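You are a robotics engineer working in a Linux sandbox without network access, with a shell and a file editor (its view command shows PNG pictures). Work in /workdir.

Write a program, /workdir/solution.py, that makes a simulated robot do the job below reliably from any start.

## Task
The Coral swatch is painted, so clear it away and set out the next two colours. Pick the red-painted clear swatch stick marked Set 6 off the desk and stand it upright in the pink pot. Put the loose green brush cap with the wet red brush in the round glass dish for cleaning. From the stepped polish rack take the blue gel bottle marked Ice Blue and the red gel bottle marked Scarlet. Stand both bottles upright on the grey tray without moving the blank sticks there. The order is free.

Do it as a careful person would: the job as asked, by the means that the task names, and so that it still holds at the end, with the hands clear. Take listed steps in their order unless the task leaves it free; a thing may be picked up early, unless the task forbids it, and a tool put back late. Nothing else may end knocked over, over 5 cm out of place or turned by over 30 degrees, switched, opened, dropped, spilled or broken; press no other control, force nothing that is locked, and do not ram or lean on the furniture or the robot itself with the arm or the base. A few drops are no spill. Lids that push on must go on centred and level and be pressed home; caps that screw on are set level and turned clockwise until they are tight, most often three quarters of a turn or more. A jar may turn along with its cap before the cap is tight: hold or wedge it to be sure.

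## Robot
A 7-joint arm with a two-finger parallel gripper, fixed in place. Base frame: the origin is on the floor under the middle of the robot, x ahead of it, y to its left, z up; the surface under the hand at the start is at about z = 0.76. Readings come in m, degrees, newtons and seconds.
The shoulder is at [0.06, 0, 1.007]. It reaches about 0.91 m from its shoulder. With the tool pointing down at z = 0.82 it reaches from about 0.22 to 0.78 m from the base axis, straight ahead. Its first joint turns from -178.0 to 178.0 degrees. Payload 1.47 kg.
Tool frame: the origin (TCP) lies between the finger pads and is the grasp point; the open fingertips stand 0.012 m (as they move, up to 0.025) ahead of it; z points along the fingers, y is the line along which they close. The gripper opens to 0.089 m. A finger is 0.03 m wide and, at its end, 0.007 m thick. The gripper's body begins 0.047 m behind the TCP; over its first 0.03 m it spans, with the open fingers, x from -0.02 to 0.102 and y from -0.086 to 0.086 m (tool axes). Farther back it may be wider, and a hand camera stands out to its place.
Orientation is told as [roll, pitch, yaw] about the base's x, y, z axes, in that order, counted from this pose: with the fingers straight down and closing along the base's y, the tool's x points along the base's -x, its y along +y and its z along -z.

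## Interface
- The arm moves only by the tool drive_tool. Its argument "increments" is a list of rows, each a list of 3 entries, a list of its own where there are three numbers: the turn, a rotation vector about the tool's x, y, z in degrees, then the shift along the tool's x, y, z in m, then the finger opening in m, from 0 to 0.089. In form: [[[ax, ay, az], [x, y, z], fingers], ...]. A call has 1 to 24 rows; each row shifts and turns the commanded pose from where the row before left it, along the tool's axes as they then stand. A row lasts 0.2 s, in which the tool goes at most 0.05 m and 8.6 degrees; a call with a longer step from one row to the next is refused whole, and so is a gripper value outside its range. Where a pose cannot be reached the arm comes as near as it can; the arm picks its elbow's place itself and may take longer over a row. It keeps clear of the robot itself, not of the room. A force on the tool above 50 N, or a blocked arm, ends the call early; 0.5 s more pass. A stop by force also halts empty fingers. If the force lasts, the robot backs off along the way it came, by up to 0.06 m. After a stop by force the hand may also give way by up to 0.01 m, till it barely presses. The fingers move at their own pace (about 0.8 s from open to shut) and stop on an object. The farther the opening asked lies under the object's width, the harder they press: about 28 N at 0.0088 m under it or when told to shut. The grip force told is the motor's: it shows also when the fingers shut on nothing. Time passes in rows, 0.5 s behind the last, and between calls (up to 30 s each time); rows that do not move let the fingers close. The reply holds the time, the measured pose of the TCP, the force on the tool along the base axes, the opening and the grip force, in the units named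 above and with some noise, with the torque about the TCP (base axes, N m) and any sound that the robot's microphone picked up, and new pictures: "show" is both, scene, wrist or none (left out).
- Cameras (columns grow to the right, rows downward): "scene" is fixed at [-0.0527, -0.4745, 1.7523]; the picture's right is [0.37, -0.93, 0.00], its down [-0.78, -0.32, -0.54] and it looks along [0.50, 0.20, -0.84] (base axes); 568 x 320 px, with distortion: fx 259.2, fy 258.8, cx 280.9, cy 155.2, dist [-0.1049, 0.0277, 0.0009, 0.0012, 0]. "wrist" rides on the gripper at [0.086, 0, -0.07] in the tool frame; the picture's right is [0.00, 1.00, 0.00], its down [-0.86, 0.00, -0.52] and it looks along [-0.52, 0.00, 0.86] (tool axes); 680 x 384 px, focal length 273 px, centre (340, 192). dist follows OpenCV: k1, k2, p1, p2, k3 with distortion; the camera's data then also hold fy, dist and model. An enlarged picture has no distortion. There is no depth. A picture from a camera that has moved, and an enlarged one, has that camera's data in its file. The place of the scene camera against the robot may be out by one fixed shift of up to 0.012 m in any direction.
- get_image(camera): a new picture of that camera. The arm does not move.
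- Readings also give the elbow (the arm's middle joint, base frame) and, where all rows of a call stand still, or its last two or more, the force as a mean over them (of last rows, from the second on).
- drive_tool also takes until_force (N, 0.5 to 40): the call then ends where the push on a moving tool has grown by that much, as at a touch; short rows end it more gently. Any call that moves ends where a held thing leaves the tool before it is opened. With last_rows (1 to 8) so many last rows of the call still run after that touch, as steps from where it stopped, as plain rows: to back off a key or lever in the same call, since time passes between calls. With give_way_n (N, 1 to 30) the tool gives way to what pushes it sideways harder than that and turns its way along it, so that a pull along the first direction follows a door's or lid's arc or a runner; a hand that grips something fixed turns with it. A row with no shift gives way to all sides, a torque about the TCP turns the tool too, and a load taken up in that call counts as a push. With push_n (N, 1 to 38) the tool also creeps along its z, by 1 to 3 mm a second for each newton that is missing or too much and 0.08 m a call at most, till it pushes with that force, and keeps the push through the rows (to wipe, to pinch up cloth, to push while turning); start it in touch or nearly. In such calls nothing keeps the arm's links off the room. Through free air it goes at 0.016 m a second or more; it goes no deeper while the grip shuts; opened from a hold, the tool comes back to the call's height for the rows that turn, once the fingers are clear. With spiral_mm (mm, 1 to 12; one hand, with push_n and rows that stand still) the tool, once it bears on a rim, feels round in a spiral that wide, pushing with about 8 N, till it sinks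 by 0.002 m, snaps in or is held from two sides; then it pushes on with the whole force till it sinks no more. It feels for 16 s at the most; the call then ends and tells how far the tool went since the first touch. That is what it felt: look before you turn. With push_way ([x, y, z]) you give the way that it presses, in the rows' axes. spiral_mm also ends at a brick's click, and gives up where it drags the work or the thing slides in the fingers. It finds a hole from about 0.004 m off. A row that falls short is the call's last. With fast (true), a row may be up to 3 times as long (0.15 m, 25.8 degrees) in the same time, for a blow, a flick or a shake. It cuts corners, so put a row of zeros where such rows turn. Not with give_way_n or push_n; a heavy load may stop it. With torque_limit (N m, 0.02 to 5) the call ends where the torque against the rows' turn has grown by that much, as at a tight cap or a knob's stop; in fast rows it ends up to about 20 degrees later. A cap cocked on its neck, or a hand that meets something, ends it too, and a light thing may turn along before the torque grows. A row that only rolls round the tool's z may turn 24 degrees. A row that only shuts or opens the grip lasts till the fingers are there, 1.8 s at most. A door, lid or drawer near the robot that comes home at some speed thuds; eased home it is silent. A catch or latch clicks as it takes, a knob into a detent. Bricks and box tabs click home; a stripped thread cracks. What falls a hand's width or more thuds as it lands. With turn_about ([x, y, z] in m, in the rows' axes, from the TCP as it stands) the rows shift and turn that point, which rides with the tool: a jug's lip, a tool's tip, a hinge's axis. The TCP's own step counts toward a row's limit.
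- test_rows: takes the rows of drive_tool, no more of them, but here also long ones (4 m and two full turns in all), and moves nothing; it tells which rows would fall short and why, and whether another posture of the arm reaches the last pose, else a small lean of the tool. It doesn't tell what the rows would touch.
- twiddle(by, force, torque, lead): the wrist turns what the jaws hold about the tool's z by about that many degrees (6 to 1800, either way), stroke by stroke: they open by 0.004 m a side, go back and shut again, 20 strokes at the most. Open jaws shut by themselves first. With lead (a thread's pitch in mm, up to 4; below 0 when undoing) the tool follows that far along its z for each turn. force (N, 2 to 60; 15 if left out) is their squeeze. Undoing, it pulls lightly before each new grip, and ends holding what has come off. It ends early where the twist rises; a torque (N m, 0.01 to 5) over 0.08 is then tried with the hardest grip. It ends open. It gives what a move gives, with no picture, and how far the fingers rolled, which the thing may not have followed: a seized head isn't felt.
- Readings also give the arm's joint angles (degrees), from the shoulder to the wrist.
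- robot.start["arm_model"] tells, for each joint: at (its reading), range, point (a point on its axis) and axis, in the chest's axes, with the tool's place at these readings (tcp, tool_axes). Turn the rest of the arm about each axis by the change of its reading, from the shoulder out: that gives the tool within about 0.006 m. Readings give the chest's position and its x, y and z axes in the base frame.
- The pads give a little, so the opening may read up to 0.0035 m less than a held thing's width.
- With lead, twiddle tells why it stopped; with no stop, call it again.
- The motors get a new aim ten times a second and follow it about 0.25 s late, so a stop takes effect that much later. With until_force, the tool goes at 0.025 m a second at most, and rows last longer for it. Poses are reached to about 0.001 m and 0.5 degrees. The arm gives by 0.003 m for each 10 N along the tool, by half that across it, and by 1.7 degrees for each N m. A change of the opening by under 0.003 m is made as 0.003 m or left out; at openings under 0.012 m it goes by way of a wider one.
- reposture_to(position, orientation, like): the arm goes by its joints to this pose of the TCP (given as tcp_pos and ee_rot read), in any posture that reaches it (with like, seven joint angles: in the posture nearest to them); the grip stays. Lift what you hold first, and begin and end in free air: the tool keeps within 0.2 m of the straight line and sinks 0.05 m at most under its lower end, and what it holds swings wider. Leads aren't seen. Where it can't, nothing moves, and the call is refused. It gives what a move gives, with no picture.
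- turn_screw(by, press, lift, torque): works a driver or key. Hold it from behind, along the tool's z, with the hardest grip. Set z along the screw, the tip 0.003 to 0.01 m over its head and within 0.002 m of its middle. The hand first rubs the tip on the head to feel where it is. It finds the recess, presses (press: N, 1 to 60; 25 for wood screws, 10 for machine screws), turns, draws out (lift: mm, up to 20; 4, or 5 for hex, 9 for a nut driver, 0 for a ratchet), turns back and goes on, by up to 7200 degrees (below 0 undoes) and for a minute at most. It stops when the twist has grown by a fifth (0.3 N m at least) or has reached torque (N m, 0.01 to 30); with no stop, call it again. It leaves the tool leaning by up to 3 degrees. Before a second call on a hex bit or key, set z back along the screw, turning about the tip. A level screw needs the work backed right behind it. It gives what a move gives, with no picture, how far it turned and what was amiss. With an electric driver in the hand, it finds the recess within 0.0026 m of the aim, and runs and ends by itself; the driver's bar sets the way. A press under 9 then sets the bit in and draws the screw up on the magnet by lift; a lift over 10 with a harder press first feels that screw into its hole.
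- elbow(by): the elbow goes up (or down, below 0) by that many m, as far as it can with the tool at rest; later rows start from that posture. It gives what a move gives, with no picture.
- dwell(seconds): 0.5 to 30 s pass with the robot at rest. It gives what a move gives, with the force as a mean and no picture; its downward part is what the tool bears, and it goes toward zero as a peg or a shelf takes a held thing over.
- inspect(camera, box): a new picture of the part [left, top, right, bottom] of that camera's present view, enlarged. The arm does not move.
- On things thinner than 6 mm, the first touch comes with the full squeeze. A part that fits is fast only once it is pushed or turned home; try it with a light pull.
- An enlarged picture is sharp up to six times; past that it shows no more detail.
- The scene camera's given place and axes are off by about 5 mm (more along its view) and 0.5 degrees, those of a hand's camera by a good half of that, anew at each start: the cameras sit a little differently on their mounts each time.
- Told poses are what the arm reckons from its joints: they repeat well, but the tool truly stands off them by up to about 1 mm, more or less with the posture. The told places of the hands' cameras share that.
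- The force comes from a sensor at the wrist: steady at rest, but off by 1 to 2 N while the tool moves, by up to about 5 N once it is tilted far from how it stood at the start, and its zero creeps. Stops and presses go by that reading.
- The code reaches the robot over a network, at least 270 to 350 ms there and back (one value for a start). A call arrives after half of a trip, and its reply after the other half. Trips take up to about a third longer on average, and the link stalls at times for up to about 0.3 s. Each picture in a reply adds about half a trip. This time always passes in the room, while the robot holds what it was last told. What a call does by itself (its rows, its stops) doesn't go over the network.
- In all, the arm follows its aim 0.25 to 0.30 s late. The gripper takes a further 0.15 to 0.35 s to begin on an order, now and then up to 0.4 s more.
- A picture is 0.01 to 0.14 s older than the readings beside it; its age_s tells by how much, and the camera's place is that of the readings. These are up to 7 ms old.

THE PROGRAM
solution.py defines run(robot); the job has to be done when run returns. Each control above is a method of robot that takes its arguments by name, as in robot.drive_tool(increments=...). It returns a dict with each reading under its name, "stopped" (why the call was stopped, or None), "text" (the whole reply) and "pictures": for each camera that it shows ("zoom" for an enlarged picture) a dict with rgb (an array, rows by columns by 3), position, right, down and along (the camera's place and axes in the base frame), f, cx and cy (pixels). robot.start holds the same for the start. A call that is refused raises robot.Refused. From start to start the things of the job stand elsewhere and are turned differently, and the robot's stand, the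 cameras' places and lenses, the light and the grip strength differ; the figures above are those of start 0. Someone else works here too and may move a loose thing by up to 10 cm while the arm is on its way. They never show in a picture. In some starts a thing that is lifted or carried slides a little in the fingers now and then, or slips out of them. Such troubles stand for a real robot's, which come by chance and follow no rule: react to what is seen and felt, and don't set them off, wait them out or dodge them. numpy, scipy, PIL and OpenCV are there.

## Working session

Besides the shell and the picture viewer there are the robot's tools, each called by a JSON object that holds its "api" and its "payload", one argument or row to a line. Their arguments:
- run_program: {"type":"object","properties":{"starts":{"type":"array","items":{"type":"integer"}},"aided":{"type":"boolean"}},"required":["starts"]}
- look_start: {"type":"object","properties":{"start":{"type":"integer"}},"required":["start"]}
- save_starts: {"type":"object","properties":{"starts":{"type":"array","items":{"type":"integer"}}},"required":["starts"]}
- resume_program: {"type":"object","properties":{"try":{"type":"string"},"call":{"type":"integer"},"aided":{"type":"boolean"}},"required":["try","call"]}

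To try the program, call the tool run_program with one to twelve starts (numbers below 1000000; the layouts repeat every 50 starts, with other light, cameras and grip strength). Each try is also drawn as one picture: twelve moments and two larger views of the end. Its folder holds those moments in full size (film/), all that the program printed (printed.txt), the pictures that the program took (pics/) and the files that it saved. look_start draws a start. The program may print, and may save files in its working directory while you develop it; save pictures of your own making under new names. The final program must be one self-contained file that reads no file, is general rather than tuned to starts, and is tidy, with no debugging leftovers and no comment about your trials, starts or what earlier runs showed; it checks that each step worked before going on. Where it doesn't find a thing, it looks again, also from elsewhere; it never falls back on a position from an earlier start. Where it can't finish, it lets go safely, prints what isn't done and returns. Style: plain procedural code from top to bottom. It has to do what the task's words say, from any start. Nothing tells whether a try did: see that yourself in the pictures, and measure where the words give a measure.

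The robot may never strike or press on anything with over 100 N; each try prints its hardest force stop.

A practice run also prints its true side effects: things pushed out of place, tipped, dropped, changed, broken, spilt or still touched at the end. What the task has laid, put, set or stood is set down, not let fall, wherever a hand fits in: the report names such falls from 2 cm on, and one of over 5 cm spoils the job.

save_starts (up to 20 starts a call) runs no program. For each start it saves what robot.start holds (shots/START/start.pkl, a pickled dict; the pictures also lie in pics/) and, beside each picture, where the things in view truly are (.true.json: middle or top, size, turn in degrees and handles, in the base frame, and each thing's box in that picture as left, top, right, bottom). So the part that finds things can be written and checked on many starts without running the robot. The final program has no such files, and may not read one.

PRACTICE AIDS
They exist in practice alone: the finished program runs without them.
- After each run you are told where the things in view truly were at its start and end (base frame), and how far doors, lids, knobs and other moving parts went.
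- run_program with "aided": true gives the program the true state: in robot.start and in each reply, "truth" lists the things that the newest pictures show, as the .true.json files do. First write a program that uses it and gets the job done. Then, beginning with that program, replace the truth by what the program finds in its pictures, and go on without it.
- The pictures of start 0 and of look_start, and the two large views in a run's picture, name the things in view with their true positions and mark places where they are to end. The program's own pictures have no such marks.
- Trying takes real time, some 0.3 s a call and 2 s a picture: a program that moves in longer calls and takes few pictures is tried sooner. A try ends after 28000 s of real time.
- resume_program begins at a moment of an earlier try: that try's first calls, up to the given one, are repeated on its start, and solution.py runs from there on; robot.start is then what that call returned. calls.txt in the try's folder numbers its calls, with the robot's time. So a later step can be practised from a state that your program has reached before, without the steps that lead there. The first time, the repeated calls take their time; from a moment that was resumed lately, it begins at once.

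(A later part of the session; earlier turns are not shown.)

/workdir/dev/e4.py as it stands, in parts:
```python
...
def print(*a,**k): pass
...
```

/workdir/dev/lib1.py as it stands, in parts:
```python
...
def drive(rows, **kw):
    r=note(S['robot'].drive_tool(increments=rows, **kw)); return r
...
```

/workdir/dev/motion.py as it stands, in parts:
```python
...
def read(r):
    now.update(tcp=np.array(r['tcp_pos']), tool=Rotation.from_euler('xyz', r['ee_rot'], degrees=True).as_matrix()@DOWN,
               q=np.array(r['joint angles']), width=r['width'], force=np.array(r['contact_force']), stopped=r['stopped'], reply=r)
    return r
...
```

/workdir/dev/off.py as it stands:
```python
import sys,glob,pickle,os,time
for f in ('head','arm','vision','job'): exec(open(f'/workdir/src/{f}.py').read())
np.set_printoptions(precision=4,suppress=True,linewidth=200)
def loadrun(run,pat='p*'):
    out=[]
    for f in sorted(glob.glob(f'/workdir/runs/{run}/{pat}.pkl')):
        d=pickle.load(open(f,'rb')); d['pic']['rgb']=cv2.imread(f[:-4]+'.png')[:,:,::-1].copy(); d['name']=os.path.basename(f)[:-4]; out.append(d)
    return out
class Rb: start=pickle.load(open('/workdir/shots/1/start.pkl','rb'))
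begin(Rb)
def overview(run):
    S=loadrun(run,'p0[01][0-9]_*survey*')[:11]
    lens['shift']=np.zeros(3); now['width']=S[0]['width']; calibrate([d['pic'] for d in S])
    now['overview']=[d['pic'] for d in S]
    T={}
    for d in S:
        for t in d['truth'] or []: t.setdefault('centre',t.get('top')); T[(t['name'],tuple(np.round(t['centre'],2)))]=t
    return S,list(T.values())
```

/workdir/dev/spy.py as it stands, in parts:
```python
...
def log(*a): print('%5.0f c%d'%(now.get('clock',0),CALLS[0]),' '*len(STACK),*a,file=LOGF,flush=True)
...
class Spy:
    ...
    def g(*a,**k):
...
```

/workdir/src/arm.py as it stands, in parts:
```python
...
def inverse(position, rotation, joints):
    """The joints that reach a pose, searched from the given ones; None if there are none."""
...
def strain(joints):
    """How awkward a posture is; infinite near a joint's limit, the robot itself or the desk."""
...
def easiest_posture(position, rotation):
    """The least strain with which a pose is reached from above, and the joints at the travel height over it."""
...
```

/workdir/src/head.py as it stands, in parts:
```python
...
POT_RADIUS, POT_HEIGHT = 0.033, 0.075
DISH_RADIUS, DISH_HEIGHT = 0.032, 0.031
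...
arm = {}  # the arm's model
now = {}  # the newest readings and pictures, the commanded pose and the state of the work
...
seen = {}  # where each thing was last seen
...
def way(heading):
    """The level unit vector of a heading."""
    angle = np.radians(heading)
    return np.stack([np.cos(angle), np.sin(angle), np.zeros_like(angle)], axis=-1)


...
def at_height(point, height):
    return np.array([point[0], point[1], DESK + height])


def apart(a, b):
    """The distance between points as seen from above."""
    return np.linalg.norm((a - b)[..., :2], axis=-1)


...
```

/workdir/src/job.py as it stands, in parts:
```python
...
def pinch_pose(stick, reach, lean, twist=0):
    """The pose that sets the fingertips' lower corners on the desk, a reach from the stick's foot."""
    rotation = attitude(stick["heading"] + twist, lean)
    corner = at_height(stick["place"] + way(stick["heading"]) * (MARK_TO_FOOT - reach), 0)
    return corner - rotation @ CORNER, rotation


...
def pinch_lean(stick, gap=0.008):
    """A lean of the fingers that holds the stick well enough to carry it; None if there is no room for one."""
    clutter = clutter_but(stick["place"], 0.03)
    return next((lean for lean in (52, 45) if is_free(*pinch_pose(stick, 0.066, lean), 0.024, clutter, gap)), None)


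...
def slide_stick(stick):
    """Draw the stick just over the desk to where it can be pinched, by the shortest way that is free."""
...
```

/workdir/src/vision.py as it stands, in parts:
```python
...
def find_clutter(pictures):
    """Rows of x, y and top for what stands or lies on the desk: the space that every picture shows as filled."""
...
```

```bash
cd /workdir; cat > dev/ev14.py <<'EOF'
exec(open('/workdir/dev/off.py').read())
import re
print(arm['limits'].tolist())
rows=[]
for f in sorted(sum((glob.glob('/workdir/runs/'+g+'/log.txt') for g in sys.argv[1:]),[])):
    L=open(f).read().split('\n'); seenk=set()
    for i,l in enumerate(L):
        m=re.search(r'> pinch ([\d.]+) (\d+)(?: (\d+))?',l)
        if not m: continue
        st=None; qs=[]; F=0
        for x in L[i+1:i+45]:
            k=re.search(r'< confirm = .*place=\[([^\]]*)\] heading=([-\d.]+)',x)
            if k and st is None: st=dict(place=np.array([float(v) for v in k[1].split()]),heading=float(k[2]))
            k=re.search(r'\. drive.* q \[([^\]]*)\] F \[([^\]]*)\]',x)
            if k and st is not None: qs.append(np.array([float(v) for v in k[1].split()])); F=max(F,np.linalg.norm(eval(k[2])))
            if '< pinch' in x or '! pinch' in x: break
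        if st is None or len(qs)<2: continue
        key=(tuple(st['place'].round(2)),m[0])
        if key in seenk: continue
        seenk.add(key)
        pose=pinch_pose(st,float(m[1]),int(m[2]),int(m[3] or 0)); s,h=easiest_posture(*pose)
        low=inverse(*pose,h) if h is not None else None
        rows.append((s,f.split('/')[-2][-8:],m[0][8:],None if low is None else low.round(),qs[-1],strain(qs[-1]),np.abs(qs[-1]-qs[0]).max(),F))
rows.sort(key=lambda r:-r[0])
for r in rows[:22]: print('%.0f %s %s plan %s real %s s=%.0f drift %.0f F %.0f'%r)
print(len(rows),'rest max drift',max(r[6] for r in rows[22:]),'max q4',max(r[4][3] for r in rows[22:]))
EOF
python dev/ev14.py '05[2-9]_*' | sed 's/\. */ /g; s/  */ /g'
```

```text
[[-175 0, 175 0], [-116 0, 118 0], [-175 0, 175 0], [-3 0, 181 0], [-175 0, 175 0], [-95 0, 178 0], [-175 0, 175 0]]
100 _start67 0 066 45 plan [ 81 -32 -126 171 -5 -47 -39 ] real [-22 24 -28 167 -36 -59 5 ] s=111 drift 2 F 5
90 start167 0 066 45 plan [ 28 -6 -50 162 -151 26 159 ] real [ 17 -5 -39 161 -151 24 161 ] s=92 drift 2 F 9
79 start117 0 066 45 plan [ 20 -4 -42 161 -146 26 159 ] real [ 14 -4 -36 161 -146 26 160 ] s=82 drift 3 F 7
79 start164 0 066 45 plan [ 8 -5 -42 162 -145 27 159 ] real [ 0 -4 -34 162 -146 26 160 ] s=87 drift 4 F 7
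77 start114 0 066 45 plan [ 8 -5 -42 161 -145 26 159 ] real [ 0 -4 -34 161 -145 26 159 ] s=78 drift 2 F 5
68 start155 0 066 52 plan [ 12 -5 -1 169 -64 58 161 ] real [ 11 -5 0 169 -64 58 162 ] s=70 drift 2 F 7
67 start105 0 066 52 plan [ 12 -5 -1 169 -64 58 161 ] real [ 11 -5 0 168 -64 58 161 ] s=61 drift 1 F 8
57 start167 0 045 25 0 plan [ 20 7 -68 161 -76 -21 46 ] real [ 52 -6 -95 166 -43 -10 12 ] s=108 drift 15 F 12
53 start117 0 045 25 0 plan [ 31 10 -78 161 -74 -22 49 ] real [ 22 3 -67 164 -61 -17 35 ] s=95 drift 9 F 9
35 start154 0 066 45 plan None real [-124 -26 113 144 -0 64 145 ] s=34 drift 2 F 9
33 start117 0 045 25 180 plan [ 49 49 -77 128 40 74 135 ] real [ 49 52 -78 127 43 76 133 ] s=28 drift 1 F 9
33 start167 0 045 25 180 plan [ 49 50 -77 127 41 74 135 ] real [ 49 53 -78 127 43 76 134 ] s=28 drift 1 F 6
32 start104 0 045 25 0 plan [-18 -4 2 154 -17 52 160 ] real [-20 -4 4 154 -17 52 160 ] s=33 drift 1 F 6
31 start103 0 066 52 plan [-11 3 12 160 -86 52 157 ] real [ -8 2 8 160 -86 51 157 ] s=32 drift 1 F 9
31 start103 0 066 52 plan [-11 3 12 160 -86 52 157 ] real [ -7 3 8 160 -86 52 158 ] s=35 drift 2 F 9
31 start153 0 066 52 plan [-10 3 11 159 -85 52 157 ] real [ -8 3 9 159 -86 52 158 ] s=35 drift 2 F 8
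22 start104 0 066 52 plan [ 38 38 -52 126 1 74 143 ] real [ 36 36 -50 126 -1 74 145 ] s=15 drift 1 F 6
22 start105 0 045 25 180 plan [ 27 -13 -73 155 0 51 -148 ] real [ 26 -13 -72 155 1 51 -149 ] s=22 drift 2 F 7
21 start155 0 045 25 180 plan [ 26 -14 -73 155 -0 51 -148 ] real [ 26 -13 -72 155 1 51 -149 ] s=22 drift 2 F 8
19 start111 0 066 52 plan [-106 23 58 147 32 53 -144 ] real [ -89 17 42 146 40 58 -151 ] s=20 drift 2 F 8
19 start161 0 066 52 plan [-100 21 52 146 36 54 -147 ] real [ -88 17 42 145 41 58 -150 ] s=17 drift 1 F 6
18 start162 0 066 52 plan [ -86 69 45 59 -21 113 -151 ] real [ -85 68 42 59 -19 113 -152 ] s=20 drift 0 F 3
59 rest max drift 2 0 max q4 156 0
```

```bash
cd /workdir; sed -n '/> slide_stick/,/> find_stick/p' runs/059_start167/log.txt | grep -v -E "PIC|find_flat|recognise|confirm" | sed -n '7,32p' | sed 's/  */ /g' | cut -c1-125; cat > dev/ev15.py <<'EOF'
exec(open('/workdir/dev/off.py').read())
old=strain
def new(j): return np.inf if j[5]<5 and abs(j[4])>45 else old(j)
class Got(Exception): pass
def pinch(reach,lean,twist=0): raise Got(reach,lean,twist)
rng=np.random.default_rng(1); out={'old':[], 'new':[]}
for run in sys.argv[1:]:
    S,T=overview(run); now['clutter']=find_clutter(map(prepare,now['overview']))
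    tr={t['name']:np.array(t['centre']) for t in T}
    st=[np.array(t['centre']) for t in T if t['name']=='swatch stick' and t['centre'][0]<0.5]
    if st: now['clutter']=now['clutter'][apart(now['clutter'],st[0])>0.06]
    seen['pot']=dict(look='pot',place=at_height(tr['brush pot'],POT_HEIGHT)); seen['dish']=dict(look='dish',place=at_height(tr['glass dish'],DISH_HEIGHT))
    n=0
    while n<8:
        p=np.array([rng.uniform(0.24,0.44),rng.uniform(-0.42,-0.05),0.761]); h=rng.uniform(-180,180)
        if min(apart(p,seen[k]['place']) for k in ('pot','dish'))<0.11: continue
        n+=1; stick=dict(place=p+way(h)*0.02,heading=h); r=[]
        for k,f in (('old',old),('new',new)):
            strain=f; t=time.time()
            if pinch_lean(stick): res='direct'
            else:
                try: slide_stick(stick)
                except Got as g: res='slide%d/%d'%g.args[1:]
                except Setback: res='NONE'
            out[k].append(res); r.append((res,round(time.time()-t)))
        if r[0][0]!=r[1][0] or 'NONE' in r[1][0] or r[1][1]>8: print(run,p.round(2),round(h),r)
import collections
for k in out: print(k,collections.Counter(out[k]))
EOF
timeout 560 python dev/ev15.py 059_start155 059_start157 059_start158 059_start164 059_start167 059_start165 058_start162 059_start156
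```

```text
 91 c54 . drive 2 [ 0.3762 -0.1534 0.9796] q [ 60. 45. -103. 114. 27. 99. 135.] F [0.0, 0.1, 0.1] w 0.0239 0.1 
 92 c55 . drive 4 [ 0.3759 -0.154 0.82 ] q [ 52. 51. -83. 126. 40. 80. 134.] F [0.3, 0.0, 0.0] w 0.0239 0.0 
 97 c58 . drive 7 [ 0.3758 -0.1548 0.7959] q [ 50. 52. -79. 127. 42. 77. 133.] F [0.2, -0.1, 0.0] w 0.0239 0.1 
 99 c59 . drive 8 [ 0.3758 -0.155 0.7894] q [ 49. 53. -78. 127. 43. 76. 133.] F [0.4, 0.0, 0.8] w 0.0239 0.0 stopped in row 6
 100 c60 . drive 1 [ 0.3758 -0.155 0.7894] q [ 49. 53. -78. 127. 43. 76. 133.] F [-0.1, 0.3, 3.2] w 0.0239 0.0 
 104 c61 . drive 1 [ 0.3766 -0.155 0.7891] q [ 49. 53. -78. 127. 43. 76. 133.] F [1.4, 0.3, 5.4] w 0.0097 10.1 
 105 c62 . drive 2 [ 0.3766 -0.155 0.7891] q [ 49. 53. -78. 127. 43. 76. 133.] F [1.3, 0.4, 5.6] w 0.0097 9.7 
 106 c63 . drive 1 [ 0.376 -0.1548 0.79 ] q [ 49. 53. -78. 127. 43. 76. 133.] F [0.2, -0.1, 0.0] w 0.0097 10.0 
 107 c64 . drive 1 [ 0.3762 -0.155 0.7891] q [ 49. 53. -78. 127. 43. 76. 133.] F [0.1, 0.4, 2.6] w 0.0101 9.8 
 108 c65 . drive 1 [ 0.3762 -0.155 0.7891] q [ 49. 53. -78. 127. 43. 76. 133.] F [-0.1, 0.4, 2.7] w 0.0101 10.3 
 109 c66 . drive 2 [ 0.3762 -0.155 0.7891] q [ 49. 53. -78. 127. 43. 76. 133.] F [0.1, 0.3, 3.2] w 0.0101 10.4 
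 110 c67 . drive 1 [ 0.3761 -0.1549 0.7899] q [ 49. 53. -78. 127. 43. 76. 133.] F [0.2, -0.1, 0.3] w 0.0101 10.0 
 112 c68 . drive 1 [ 0.3764 -0.1547 0.7889] q [ 49. 53. -78. 127. 43. 76. 133.] F [-0.2, 1.0, 4.8] w 0.0101 9.7 
 114 c69 . drive 1 [ 0.3768 -0.1556 0.7891] q [ 49. 53. -78. 127. 43. 76. 133.] F [-0.1, 0.4, 6.1] w 0.0101 8.3 
 115 c70 . drive 2 [ 0.3768 -0.1556 0.7891] q [ 49. 53. -78. 127. 43. 76. 133.] F [-0.1, 0.3, 6.0] w 0.0101 7.8 
 116 c71 . drive 1 [ 0.3758 -0.1553 0.79 ] q [ 49. 53. -78. 127. 43. 76. 133.] F [0.2, -0.2, 0.4] w 0.0101 8.2 
 117 c72 . drive 1 [ 0.3763 -0.1552 0.789 ] q [ 49. 53. -78. 127. 43. 76. 133.] F [-0.1, 0.8, 2.8] w 0.0101 8.2 
 118 c73 . drive 1 [ 0.3763 -0.1552 0.789 ] q [ 49. 53. -78. 127. 43. 76. 133.] F [0.2, 0.4, 2.8] w 0.0101 8.4 
 119 c74 . drive 2 [ 0.3763 -0.1552 0.789 ] q [ 49. 53. -78. 127. 43. 76. 133.] F [0.0, 1.0, 6.2] w 0.0101 8.2 
 120 c75 . drive 1 [ 0.3761 -0.1554 0.7898] q [ 49. 53. -78. 127. 43. 76. 133.] F [0.3, -0.2, 0.6] w 0.0101 8.1 
 121 c76 . drive 1 [ 0.3763 -0.1552 0.789 ] q [ 49. 53. -78. 127. 43. 76. 133.] F [-0.2, 0.5, 2.9] w 0.0101 7.9 
 122 c77 . drive 1 [ 0.3763 -0.1553 0.789 ] q [ 49. 53. -78. 127. 43. 76. 133.] F [-0.1, 1.1, 5.6] w 0.0101 8.8 
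 124 c78 . drive 2 [ 0.3763 -0.1553 0.789 ] q [ 49. 53. -78. 127. 43. 76. 133.] F [0.2, 0.3, 2.9] w 0.0101 8.7 
 125 c79 . drive 1 [ 0.3761 -0.155 0.7897] q [ 49. 53. -78. 127. 43. 76. 133.] F [0.3, 0.0, 0.3] w 0.0101 8.6 
 126 c80 . drive 1 [ 0.3764 -0.1553 0.7891] q [ 49. 53. -78. 127. 43. 76. 133.] F [-0.3, 1.1, 4.8] w 0.0101 8.1 
 128 c81 . drive 1 [ 0.3766 -0.1544 0.7891] q [ 49. 53. -78. 127. 43. 76. 133.] F [0.9, 0.8, 5.4] w 0.0101 8.4 
059_start158 [ 0.27 -0.28  0.76] -66 [('slide25/0', 2), ('slide25/180', 2)]
059_start164 [ 0.26 -0.19  0.76] -43 [('slide25/180', 12), ('slide25/180', 12)]
059_start164 [ 0.39 -0.18  0.76] -25 [('slide25/0', 2), ('slide25/180', 2)]
059_start164 [ 0.31 -0.25  0.76] -48 [('slide25/0', 2), ('slide25/180', 2)]
059_start167 [ 0.26 -0.34  0.76] -78 [('slide25/0', 2), ('slide25/180', 2)]
058_start162 [ 0.26 -0.06  0.76] 14 [('slide25/180', 109), ('slide25/180', 106)]
old Counter({'direct': 47, 'slide25/0': 11, 'slide25/180': 6})
new Counter({'direct': 47, 'slide25/180': 10, 'slide25/0': 7})
```

```bash
cd /workdir; cat dev/build.sh; wc -l src/*.py; cat src/head.py src/arm.py
```

```text
#!/bin/sh
cd /workdir
cat src/head.py src/arm.py src/vision.py src/job.py > solution.py
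[ "$1" = final ] || cat dev/spy.py >> solution.py
python -m pyflakes solution.py 2>/dev/null; python -c "import ast;ast.parse(open('solution.py').read())"; wc -l solution.py
  257 src/arm.py
  107 src/head.py
  673 src/job.py
  321 src/vision.py
 1358 total
"""Clear away the painted swatch and its brush cap, and set out two gel bottles on the tray."""
import contextlib
import itertools
from functools import partial

import cv2
import numpy as np
from scipy import ndimage
from scipy.spatial.transform import Rotation

# Lengths are in metres and angles in degrees; heights of things are counted from the desk.
UP = np.array([0.0, 0.0, 1.0])
DESK = 0.76

# The hand, in the tool frame.
DOWN = np.diag([-1.0, 1.0, -1.0])
OPEN = 0.089
TIP = 0.0255
CORNER = np.array([-0.0155, 0.0, TIP])  # the fingertips' corner away from the camera
WIDE_CORNER = np.array([-0.0155, 0.0, 0.0165])  # the same with the fingers wide apart
CAMERA = np.array([0.086, 0.0, -0.07])
SIGHT = np.array([-0.517, 0.0, 0.856])
OPTICS = ("right", "down", "along", "f", "cx", "cy")

# The height at which the empty hand travels, and the pace for a light grip.
TRAVEL = 0.22
GENTLY = dict(step=0.008, spin=2.0)

# The mast on the robot's stand, and how far the elbow may go toward it.
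MAST = np.array([-0.11, 0.17, 0.0])
MAST_BEARING, ELBOW_ROOM = 118, 0.157

# The things of the job.
NAMES = dict(stick="swatch stick", pot="pink pot", cap="brush cap", dish="glass dish", tray="grey tray",
             blue="Ice Blue bottle", red="Scarlet bottle")
GOALS = dict(stick="upright in the pink pot", cap="in the glass dish", blue="on the tray", red="on the tray")
POT_RADIUS, POT_HEIGHT = 0.033, 0.075
DISH_RADIUS, DISH_HEIGHT = 0.032, 0.031
FLOOR = 0.004  # of the pot, the dish and the tray
TRAY_SIZE = np.array([0.150, 0.125])
CAP_RADIUS = 0.008
BOTTLES = ("blue", "red")
BOTTLE_HEIGHT, DISC_RADIUS = 0.064, 0.0065
BODY_LENGTH, BODY_WIDTH, BODY_DEPTH = 0.031, 0.0225, 0.016
RIGHTING = (0.044, 0, -30)  # reach, twist and lean of the grasp that stands a lying bottle up
STICK_LENGTH, STICK_WIDTH, MARK_TO_FOOT = 0.1, 0.01, 0.0303

# The marking "Set 6" on the stick, one character to a square millimetre, with the stick's foot to the right.
MARK = ("    .++                   .+  ",
        "   +##+.       +.        .#+  ",
        "  .#+.    ..   ++.      .##.  ",
        "  .#+    +##..+##+      +#+   ",
        "   .#+  .#+++.+#.      .###+. ",
        "    .#+ ##+++ ++       +#.+#+ ",
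        " .. .#+.#+..  ++       #+ +#. ",
        " +++##. ++++..##+.     ####+  ",
        "  .++.  .++.  .+.      .++.   ",
        "                              ")

arm = {}  # the arm's model
now = {}  # the newest readings and pictures, the commanded pose and the state of the work
lens = {"shift": np.zeros(3), "gain": np.ones(3, np.float32)}  # corrections for the hand's camera
seen = {}  # where each thing was last seen


class Setback(Exception):
    """A step did not work out and has to be begun again."""


class Missing(Setback):
    """A thing was not found although the whole desk was searched anew."""


# ---------------------------------------------------------------- geometry

def turn(vector):
    return cv2.Rodrigues(np.asarray(vector, float))[0]


def turn_vector(matrix):
    return Rotation.from_matrix(matrix).as_rotvec()


def way(heading):
    """The level unit vector of a heading."""
    angle = np.radians(heading)
    return np.stack([np.cos(angle), np.sin(angle), np.zeros_like(angle)], axis=-1)


def wrapped(angle):
    return (angle + 180) % 360 - 180


def at_height(point, height):
    return np.array([point[0], point[1], DESK + height])


def apart(a, b):
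    """The distance between points as seen from above."""
    return np.linalg.norm((a - b)[..., :2], axis=-1)


def attitude(heading, lean):
    """Tool axes with the camera on the heading's side and the fingers leaning toward it."""
    return turn(UP * np.radians(heading)) @ turn([0, -np.radians(lean), 0]) @ np.diag([1.0, -1.0, -1.0])


# ---------------------------------------------------------------- the arm's reach

def outward(point):
    """The heading from the shoulder to a point."""
    x, y, _ = point - arm["points"][0]
    return float(np.degrees(np.arctan2(y, x)))


def distance_out(point):
    return float(apart(point, arm["points"][0]))


def around_base(bearing, distance, height):
    return at_height(arm["points"][0] + way(bearing) * distance, height)


def forward(joints):
    """The tool's pose, and a point and the axis of each joint."""
    rotation, shift, points, axes = np.eye(3), np.zeros(3), [], []
    for point, axis, angle in zip(arm["points"], arm["axes"], np.radians(joints - arm["at"])):
        points.append(rotation @ point + shift)
        axes.append(rotation @ axis)
        rotation = rotation @ turn(axis * angle)
        shift = points[-1] - rotation @ point
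    return rotation @ arm["tcp"] + shift, rotation @ arm["tool"], np.array(points), np.array(axes)


def jacobian(tcp, points, axes):
    return np.vstack([np.cross(axes, tcp - points).T, 0.3 * axes.T])


def inverse(position, rotation, joints):
    """The joints that reach a pose, searched from the given ones; None if there are none."""
    joints = np.array(joints, float)
    for _ in range(40):
        tcp, tool, points, axes = forward(joints)
        miss = np.r_[position - tcp, 0.3 * turn_vector(rotation @ tool.T)]
        if np.linalg.norm(miss) < 5e-4:
            return joints
        rates = jacobian(tcp, points, axes)
        step = rates.T @ np.linalg.solve(rates @ rates.T + 1e-4 * np.eye(6), miss)
        joints += np.degrees(step * min(1, 0.4 / np.abs(step).max()))
        joints = np.clip(joints, arm["limits"][:, 0] + 2, arm["limits"][:, 1] - 2)
    return None


def distance_to_link(points, start, end):
    share = np.clip((points - start) @ (end - start) / (np.sum((end - start) ** 2) + 1e-9), 0, 1)
    return np.linalg.norm(points - start - share[:, None] * (end - start), axis=1).min()


def mast_gap(points):
    flat = points[[0, 2, 3, 4]] * [1, 1, 0]
    return min(distance_to_link(MAST[None], start, end) for start, end in zip(flat, flat[1:]))


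def passes_mast(start, end):
    """Whether the arm keeps its distance from the mast on the way from one posture to another."""
    gaps = [mast_gap(forward(joints)[2]) for joints in np.linspace(start, end, 21)]
    return min(gaps) > min(0.095, gaps[0], gaps[-1]) - 0.003


def strain(joints):
    """How awkward a posture is; infinite near a joint's limit, the robot itself or the desk."""
    tcp, tool, points, axes = forward(joints)
    hand = np.array([[0, 0, -0.26], [0, 0, -0.18], [0, 0, -0.1], [0.06, 0, -0.07], [0, 0, 0]])
    hand = np.vstack([points[5], tcp + hand @ tool.T])
    gap = min(distance_to_link(hand, points[0] - UP * 0.27, points[0]), distance_to_link(hand, points[0], points[2]))
    margin = np.minimum(joints - arm["limits"][:, 0], arm["limits"][:, 1] - joints).min()
    toward_mast = (points[2] - points[0]) @ way(MAST_BEARING)
    if gap < 0.15 or margin < 6 or points[3][2] < DESK + 0.2 or toward_mast > ELBOW_ROOM:
        return np.inf
    agility = np.linalg.svd(jacobian(tcp, points, axes), compute_uv=False)[-1]
    wants = ((3, 25, margin), (1000, 0.22, gap), (1500, 0.1, mast_gap(points)), (600, 0.2, points[5][2] - DESK),
             (2500, 0.025, agility), (abs(np.sin(np.radians(joints[4]))), 25, abs(joints[5])))
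    return 0.3 * abs(joints[2]) + 0.1 * abs(joints[4]) + sum(cost * max(0, want - has) for cost, want, has in wants)


def easiest_posture(position, rotation):
    """The least strain with which a pose is reached from above, and the joints at the travel height over it."""
    best = (np.inf, None)
    for swivel, (fifth, last) in itertools.product((0, -20, 20, -45, 45, -70, 70),
                                                   ((0, 0), (0, 140), (0, -140), (60, -120), (-60, 120))):
        low = inverse(position, rotation, [outward(position) + swivel, 15, -swivel, 120, fifth, 50, last])
        high = None if low is None else inverse(lifted(position), rotation, low)
        if high is not None and abs(high[4]) < (110 if high[5] > 5 else 20):
            best = min(best, (max(strain(low), strain(high)), high), key=lambda option: option[0])
        if best[0] < 5:
            break
    return best


def lifted(position):
    return at_height(position, max(position[2] - DESK, TRAVEL))


def hand_points(position, rotation, opening):
    """Points on the outside of the fingers, the gripper's body and the wrist."""
    points = []
    for z in np.linspace(TIP, -0.065, 8):
        half = opening / 2 + np.interp(z, (-0.06, -0.045, -0.022, -0.012), (0.05, 0.026, 0.014, 0.009))
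        points += [(x, y, z) for x in (-0.016, 0, 0.016) for y in np.linspace(-half, half, 7)]
    points += itertools.product((0.04, 0.07, 0.102), np.linspace(-0.05, 0.05, 5), (-0.047, -0.077))
    points += [way(angle) * 0.047 + UP * z for angle in range(0, 360, 30) for z in np.arange(-0.27, -0.07, 0.02)]
    return position + np.array(points) @ rotation.T


def clearance(points, clutter):
    """How far some points stay from the things that stand and from the clutter, given as rows of x, y and top."""
    gaps = [0.05]
    standing = [("pot", POT_RADIUS, POT_HEIGHT + 0.03), ("dish", DISH_RADIUS, DISH_HEIGHT + 0.012)]
    for name, radius, height in standing + [(name, BODY_WIDTH / 2, BOTTLE_HEIGHT) for name in BOTTLES]:
        if name in seen and seen[name]["look"] == name:
            gaps.append(np.maximum(apart(points, seen[name]["place"]) - radius, points[:, 2] - DESK - height).min())
    close = clutter[apart(clutter, points.mean(axis=0)) < 0.25]
    if len(close):
        gaps.append(np.maximum(apart(points[:, None], close), points[:, None, 2] - close[:, 2]).min())
    return min(gaps)


# ---------------------------------------------------------------- moving

def note(reply):
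    """Keep a reply's readings."""
    now.update(tcp=np.array(reply["tcp_pos"]), joints=np.array(reply["joint angles"]), width=reply["width"],
               tool=Rotation.from_euler("xyz", reply["ee_rot"], degrees=True).as_matrix() @ DOWN,
               squeeze=reply["finger_force"], stopped=reply["stopped"])


def stay_here():
    """Count further moves from where the tool really is."""
    now.update(position=now["tcp"], rotation=now["tool"])


def begin(robot):
    model, chest = robot.start["arm_model"], np.array(robot.start["chest position"])
    arm.update(at=np.array(model["at"]), limits=np.array(model["range"]), points=model["point"] + chest,
               axes=model["axis"] / np.linalg.norm(model["axis"], axis=1)[:, None],
               tcp=model["tcp"] + chest, tool=np.array(model["tool_axes"]).T)
    now.update(robot=robot, opening=OPEN, origin=None, lost=False, surveys=0, handled=set(), homes={}, blocked=[])
    note(robot.start)
    stay_here()


def follow(poses, step=0.04, spin=7.0, touch=None):
    """Move through poses in rows of at most step and spin. With touch, a force, tell whether something was met."""
    rows, ends, length = [], [], 0
    position, rotation = now["position"], now["rotation"]
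    for goal, goal_rotation in poses:
        vector = turn_vector(rotation.T @ goal_rotation)
        distance, angle = np.linalg.norm(goal - position), np.degrees(np.linalg.norm(vector))
        count = int(np.ceil(max(0.5, distance / step, angle / spin)))
        shift = (goal - position) / count
        length += distance
        for _ in range(count):
            rows.append([np.degrees(vector / count).tolist(), (rotation.T @ shift).tolist(), now["opening"]])
            position, rotation = position + shift, rotation @ turn(vector / count)
            ends.append((position, rotation))
    options = {"until_force": touch} if touch else {}
    for first in range(0, len(rows), 24):
        note(now["robot"].drive_tool(increments=rows[first:first + 24], **options))
        now["position"], now["rotation"] = ends[min(first + 24, len(rows)) - 1]
        short = (np.linalg.norm(now["tcp"] - now["position"]) > 0.006 + 0.01 * length
                 or np.linalg.norm(turn_vector(now["tool"].T @ now["rotation"])) > 0.05)
        if now["stopped"] or short:
            stay_here()
            now["lost"] = "left the tool" in (now["stopped"] or "")
            if touch and now["stopped"] and not now["lost"]:
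                return True
            raise Setback(now["stopped"] or "the arm fell short")
    if length > 0.08:
        # Rows count along the tool's axes, so a small error of its orientation adds up over a long way.
        now["position"] = now["tcp"]
    return False


def glide(position, rotation=None, **options):
    return follow([(position, now["rotation"] if rotation is None else rotation)], **options)


def grip(opening):
    """Set the fingers' opening and let them settle."""
    now["opening"] = opening
    for rows in (1, 2):
        note(now["robot"].drive_tool(increments=[[[0, 0, 0], [0, 0, 0], opening]] * rows))
        if now["stopped"]:
            stay_here()


def rise():
    if now["position"][2] < DESK + TRAVEL - 0.005:
        glide(lifted(now["position"]))


def reposture(joints):
    """Swing the arm into a posture; False if the robot refuses."""
    position, rotation, _, _ = forward(joints)
    angles = Rotation.from_matrix(rotation @ DOWN).as_euler("xyz", degrees=True)
    try:
        note(now["robot"].reposture_to(position=position.tolist(), orientation=angles.tolist(), like=joints.tolist()))
    except now["robot"].Refused:
        return False
    if now["stopped"]:
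        stay_here()
        raise Setback(now["stopped"])
    note(now["robot"].drive_tool(increments=[[[0, 0, 0], [0, 0, 0], now["opening"]]]))
    stay_here()
    return True


def swing_over(position, rotation, opening):
    """Take the empty hand to the travel height over a pose, if need be by way of a plain posture."""
    joints = easiest_posture(position, rotation)[1]
    if joints is None:
        raise Setback("a place is out of reach")
    rise()
    if not (passes_mast(now["joints"], joints) and reposture(joints)):
        bearings = (outward(position) + outward(now["position"])) / 2, outward(now["position"]), outward(position), 0
        for distance, bearing in itertools.product((0.48, 0.6), bearings):
            plain = easiest_posture(around_base(bearing, distance, 0.28), attitude(bearing, 0))[1]
            if (passes_mast(now["joints"], plain) and passes_mast(plain, joints)
                    and reposture(plain) and reposture(joints)):
                break
        else:
            raise Setback("the arm found no way")
    if opening != now["opening"]:
        grip(opening)


def heading_and_lean(rotation):
    heading = np.degrees(np.arctan2(rotation[0, 1], -rotation[1, 1]))
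    return heading, np.degrees(np.arctan2(rotation[:, 2] @ way(heading), -rotation[2, 2]))


def carry(position, rotation, height, span, upright, **pace):
    """Take what is held round the base to a point above a pose, at a height and within a span of distances.

    With upright, the fingers point down while the hand turns, which keeps the elbow in place."""
    def polar(point, axes):
        heading, lean = heading_and_lean(axes)
        return np.array([outward(point), np.clip(distance_out(point), *span), heading - outward(point),
                         0 if upright else lean])

    start = now["position"]
    first, last = polar(start, now["rotation"]), polar(position, rotation)
    follow([(at_height(start, max(height, start[2] - DESK)), now["rotation"]),
            (around_base(*first[:2], height), attitude(first[0] + first[2], first[3]))], **pace)
    first[2] = wrapped(first[2] + now["joints"][6]) - now["joints"][6]
    last[2] = wrapped(last[2])
    stops = [(around_base(bearing, distance, height), attitude(bearing + twist, lean))
             for bearing, distance, twist, lean in np.linspace(first, last, 5)[1:]]
    for stage in (stops[:2], stops[2:], [(at_height(position, height), rotation)]):
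        if abs(now["joints"][1] * np.sin(np.radians(now["joints"][2]))) > 10:
            note(now["robot"].elbow(by=0.3))
        follow(stage, **pace)
```

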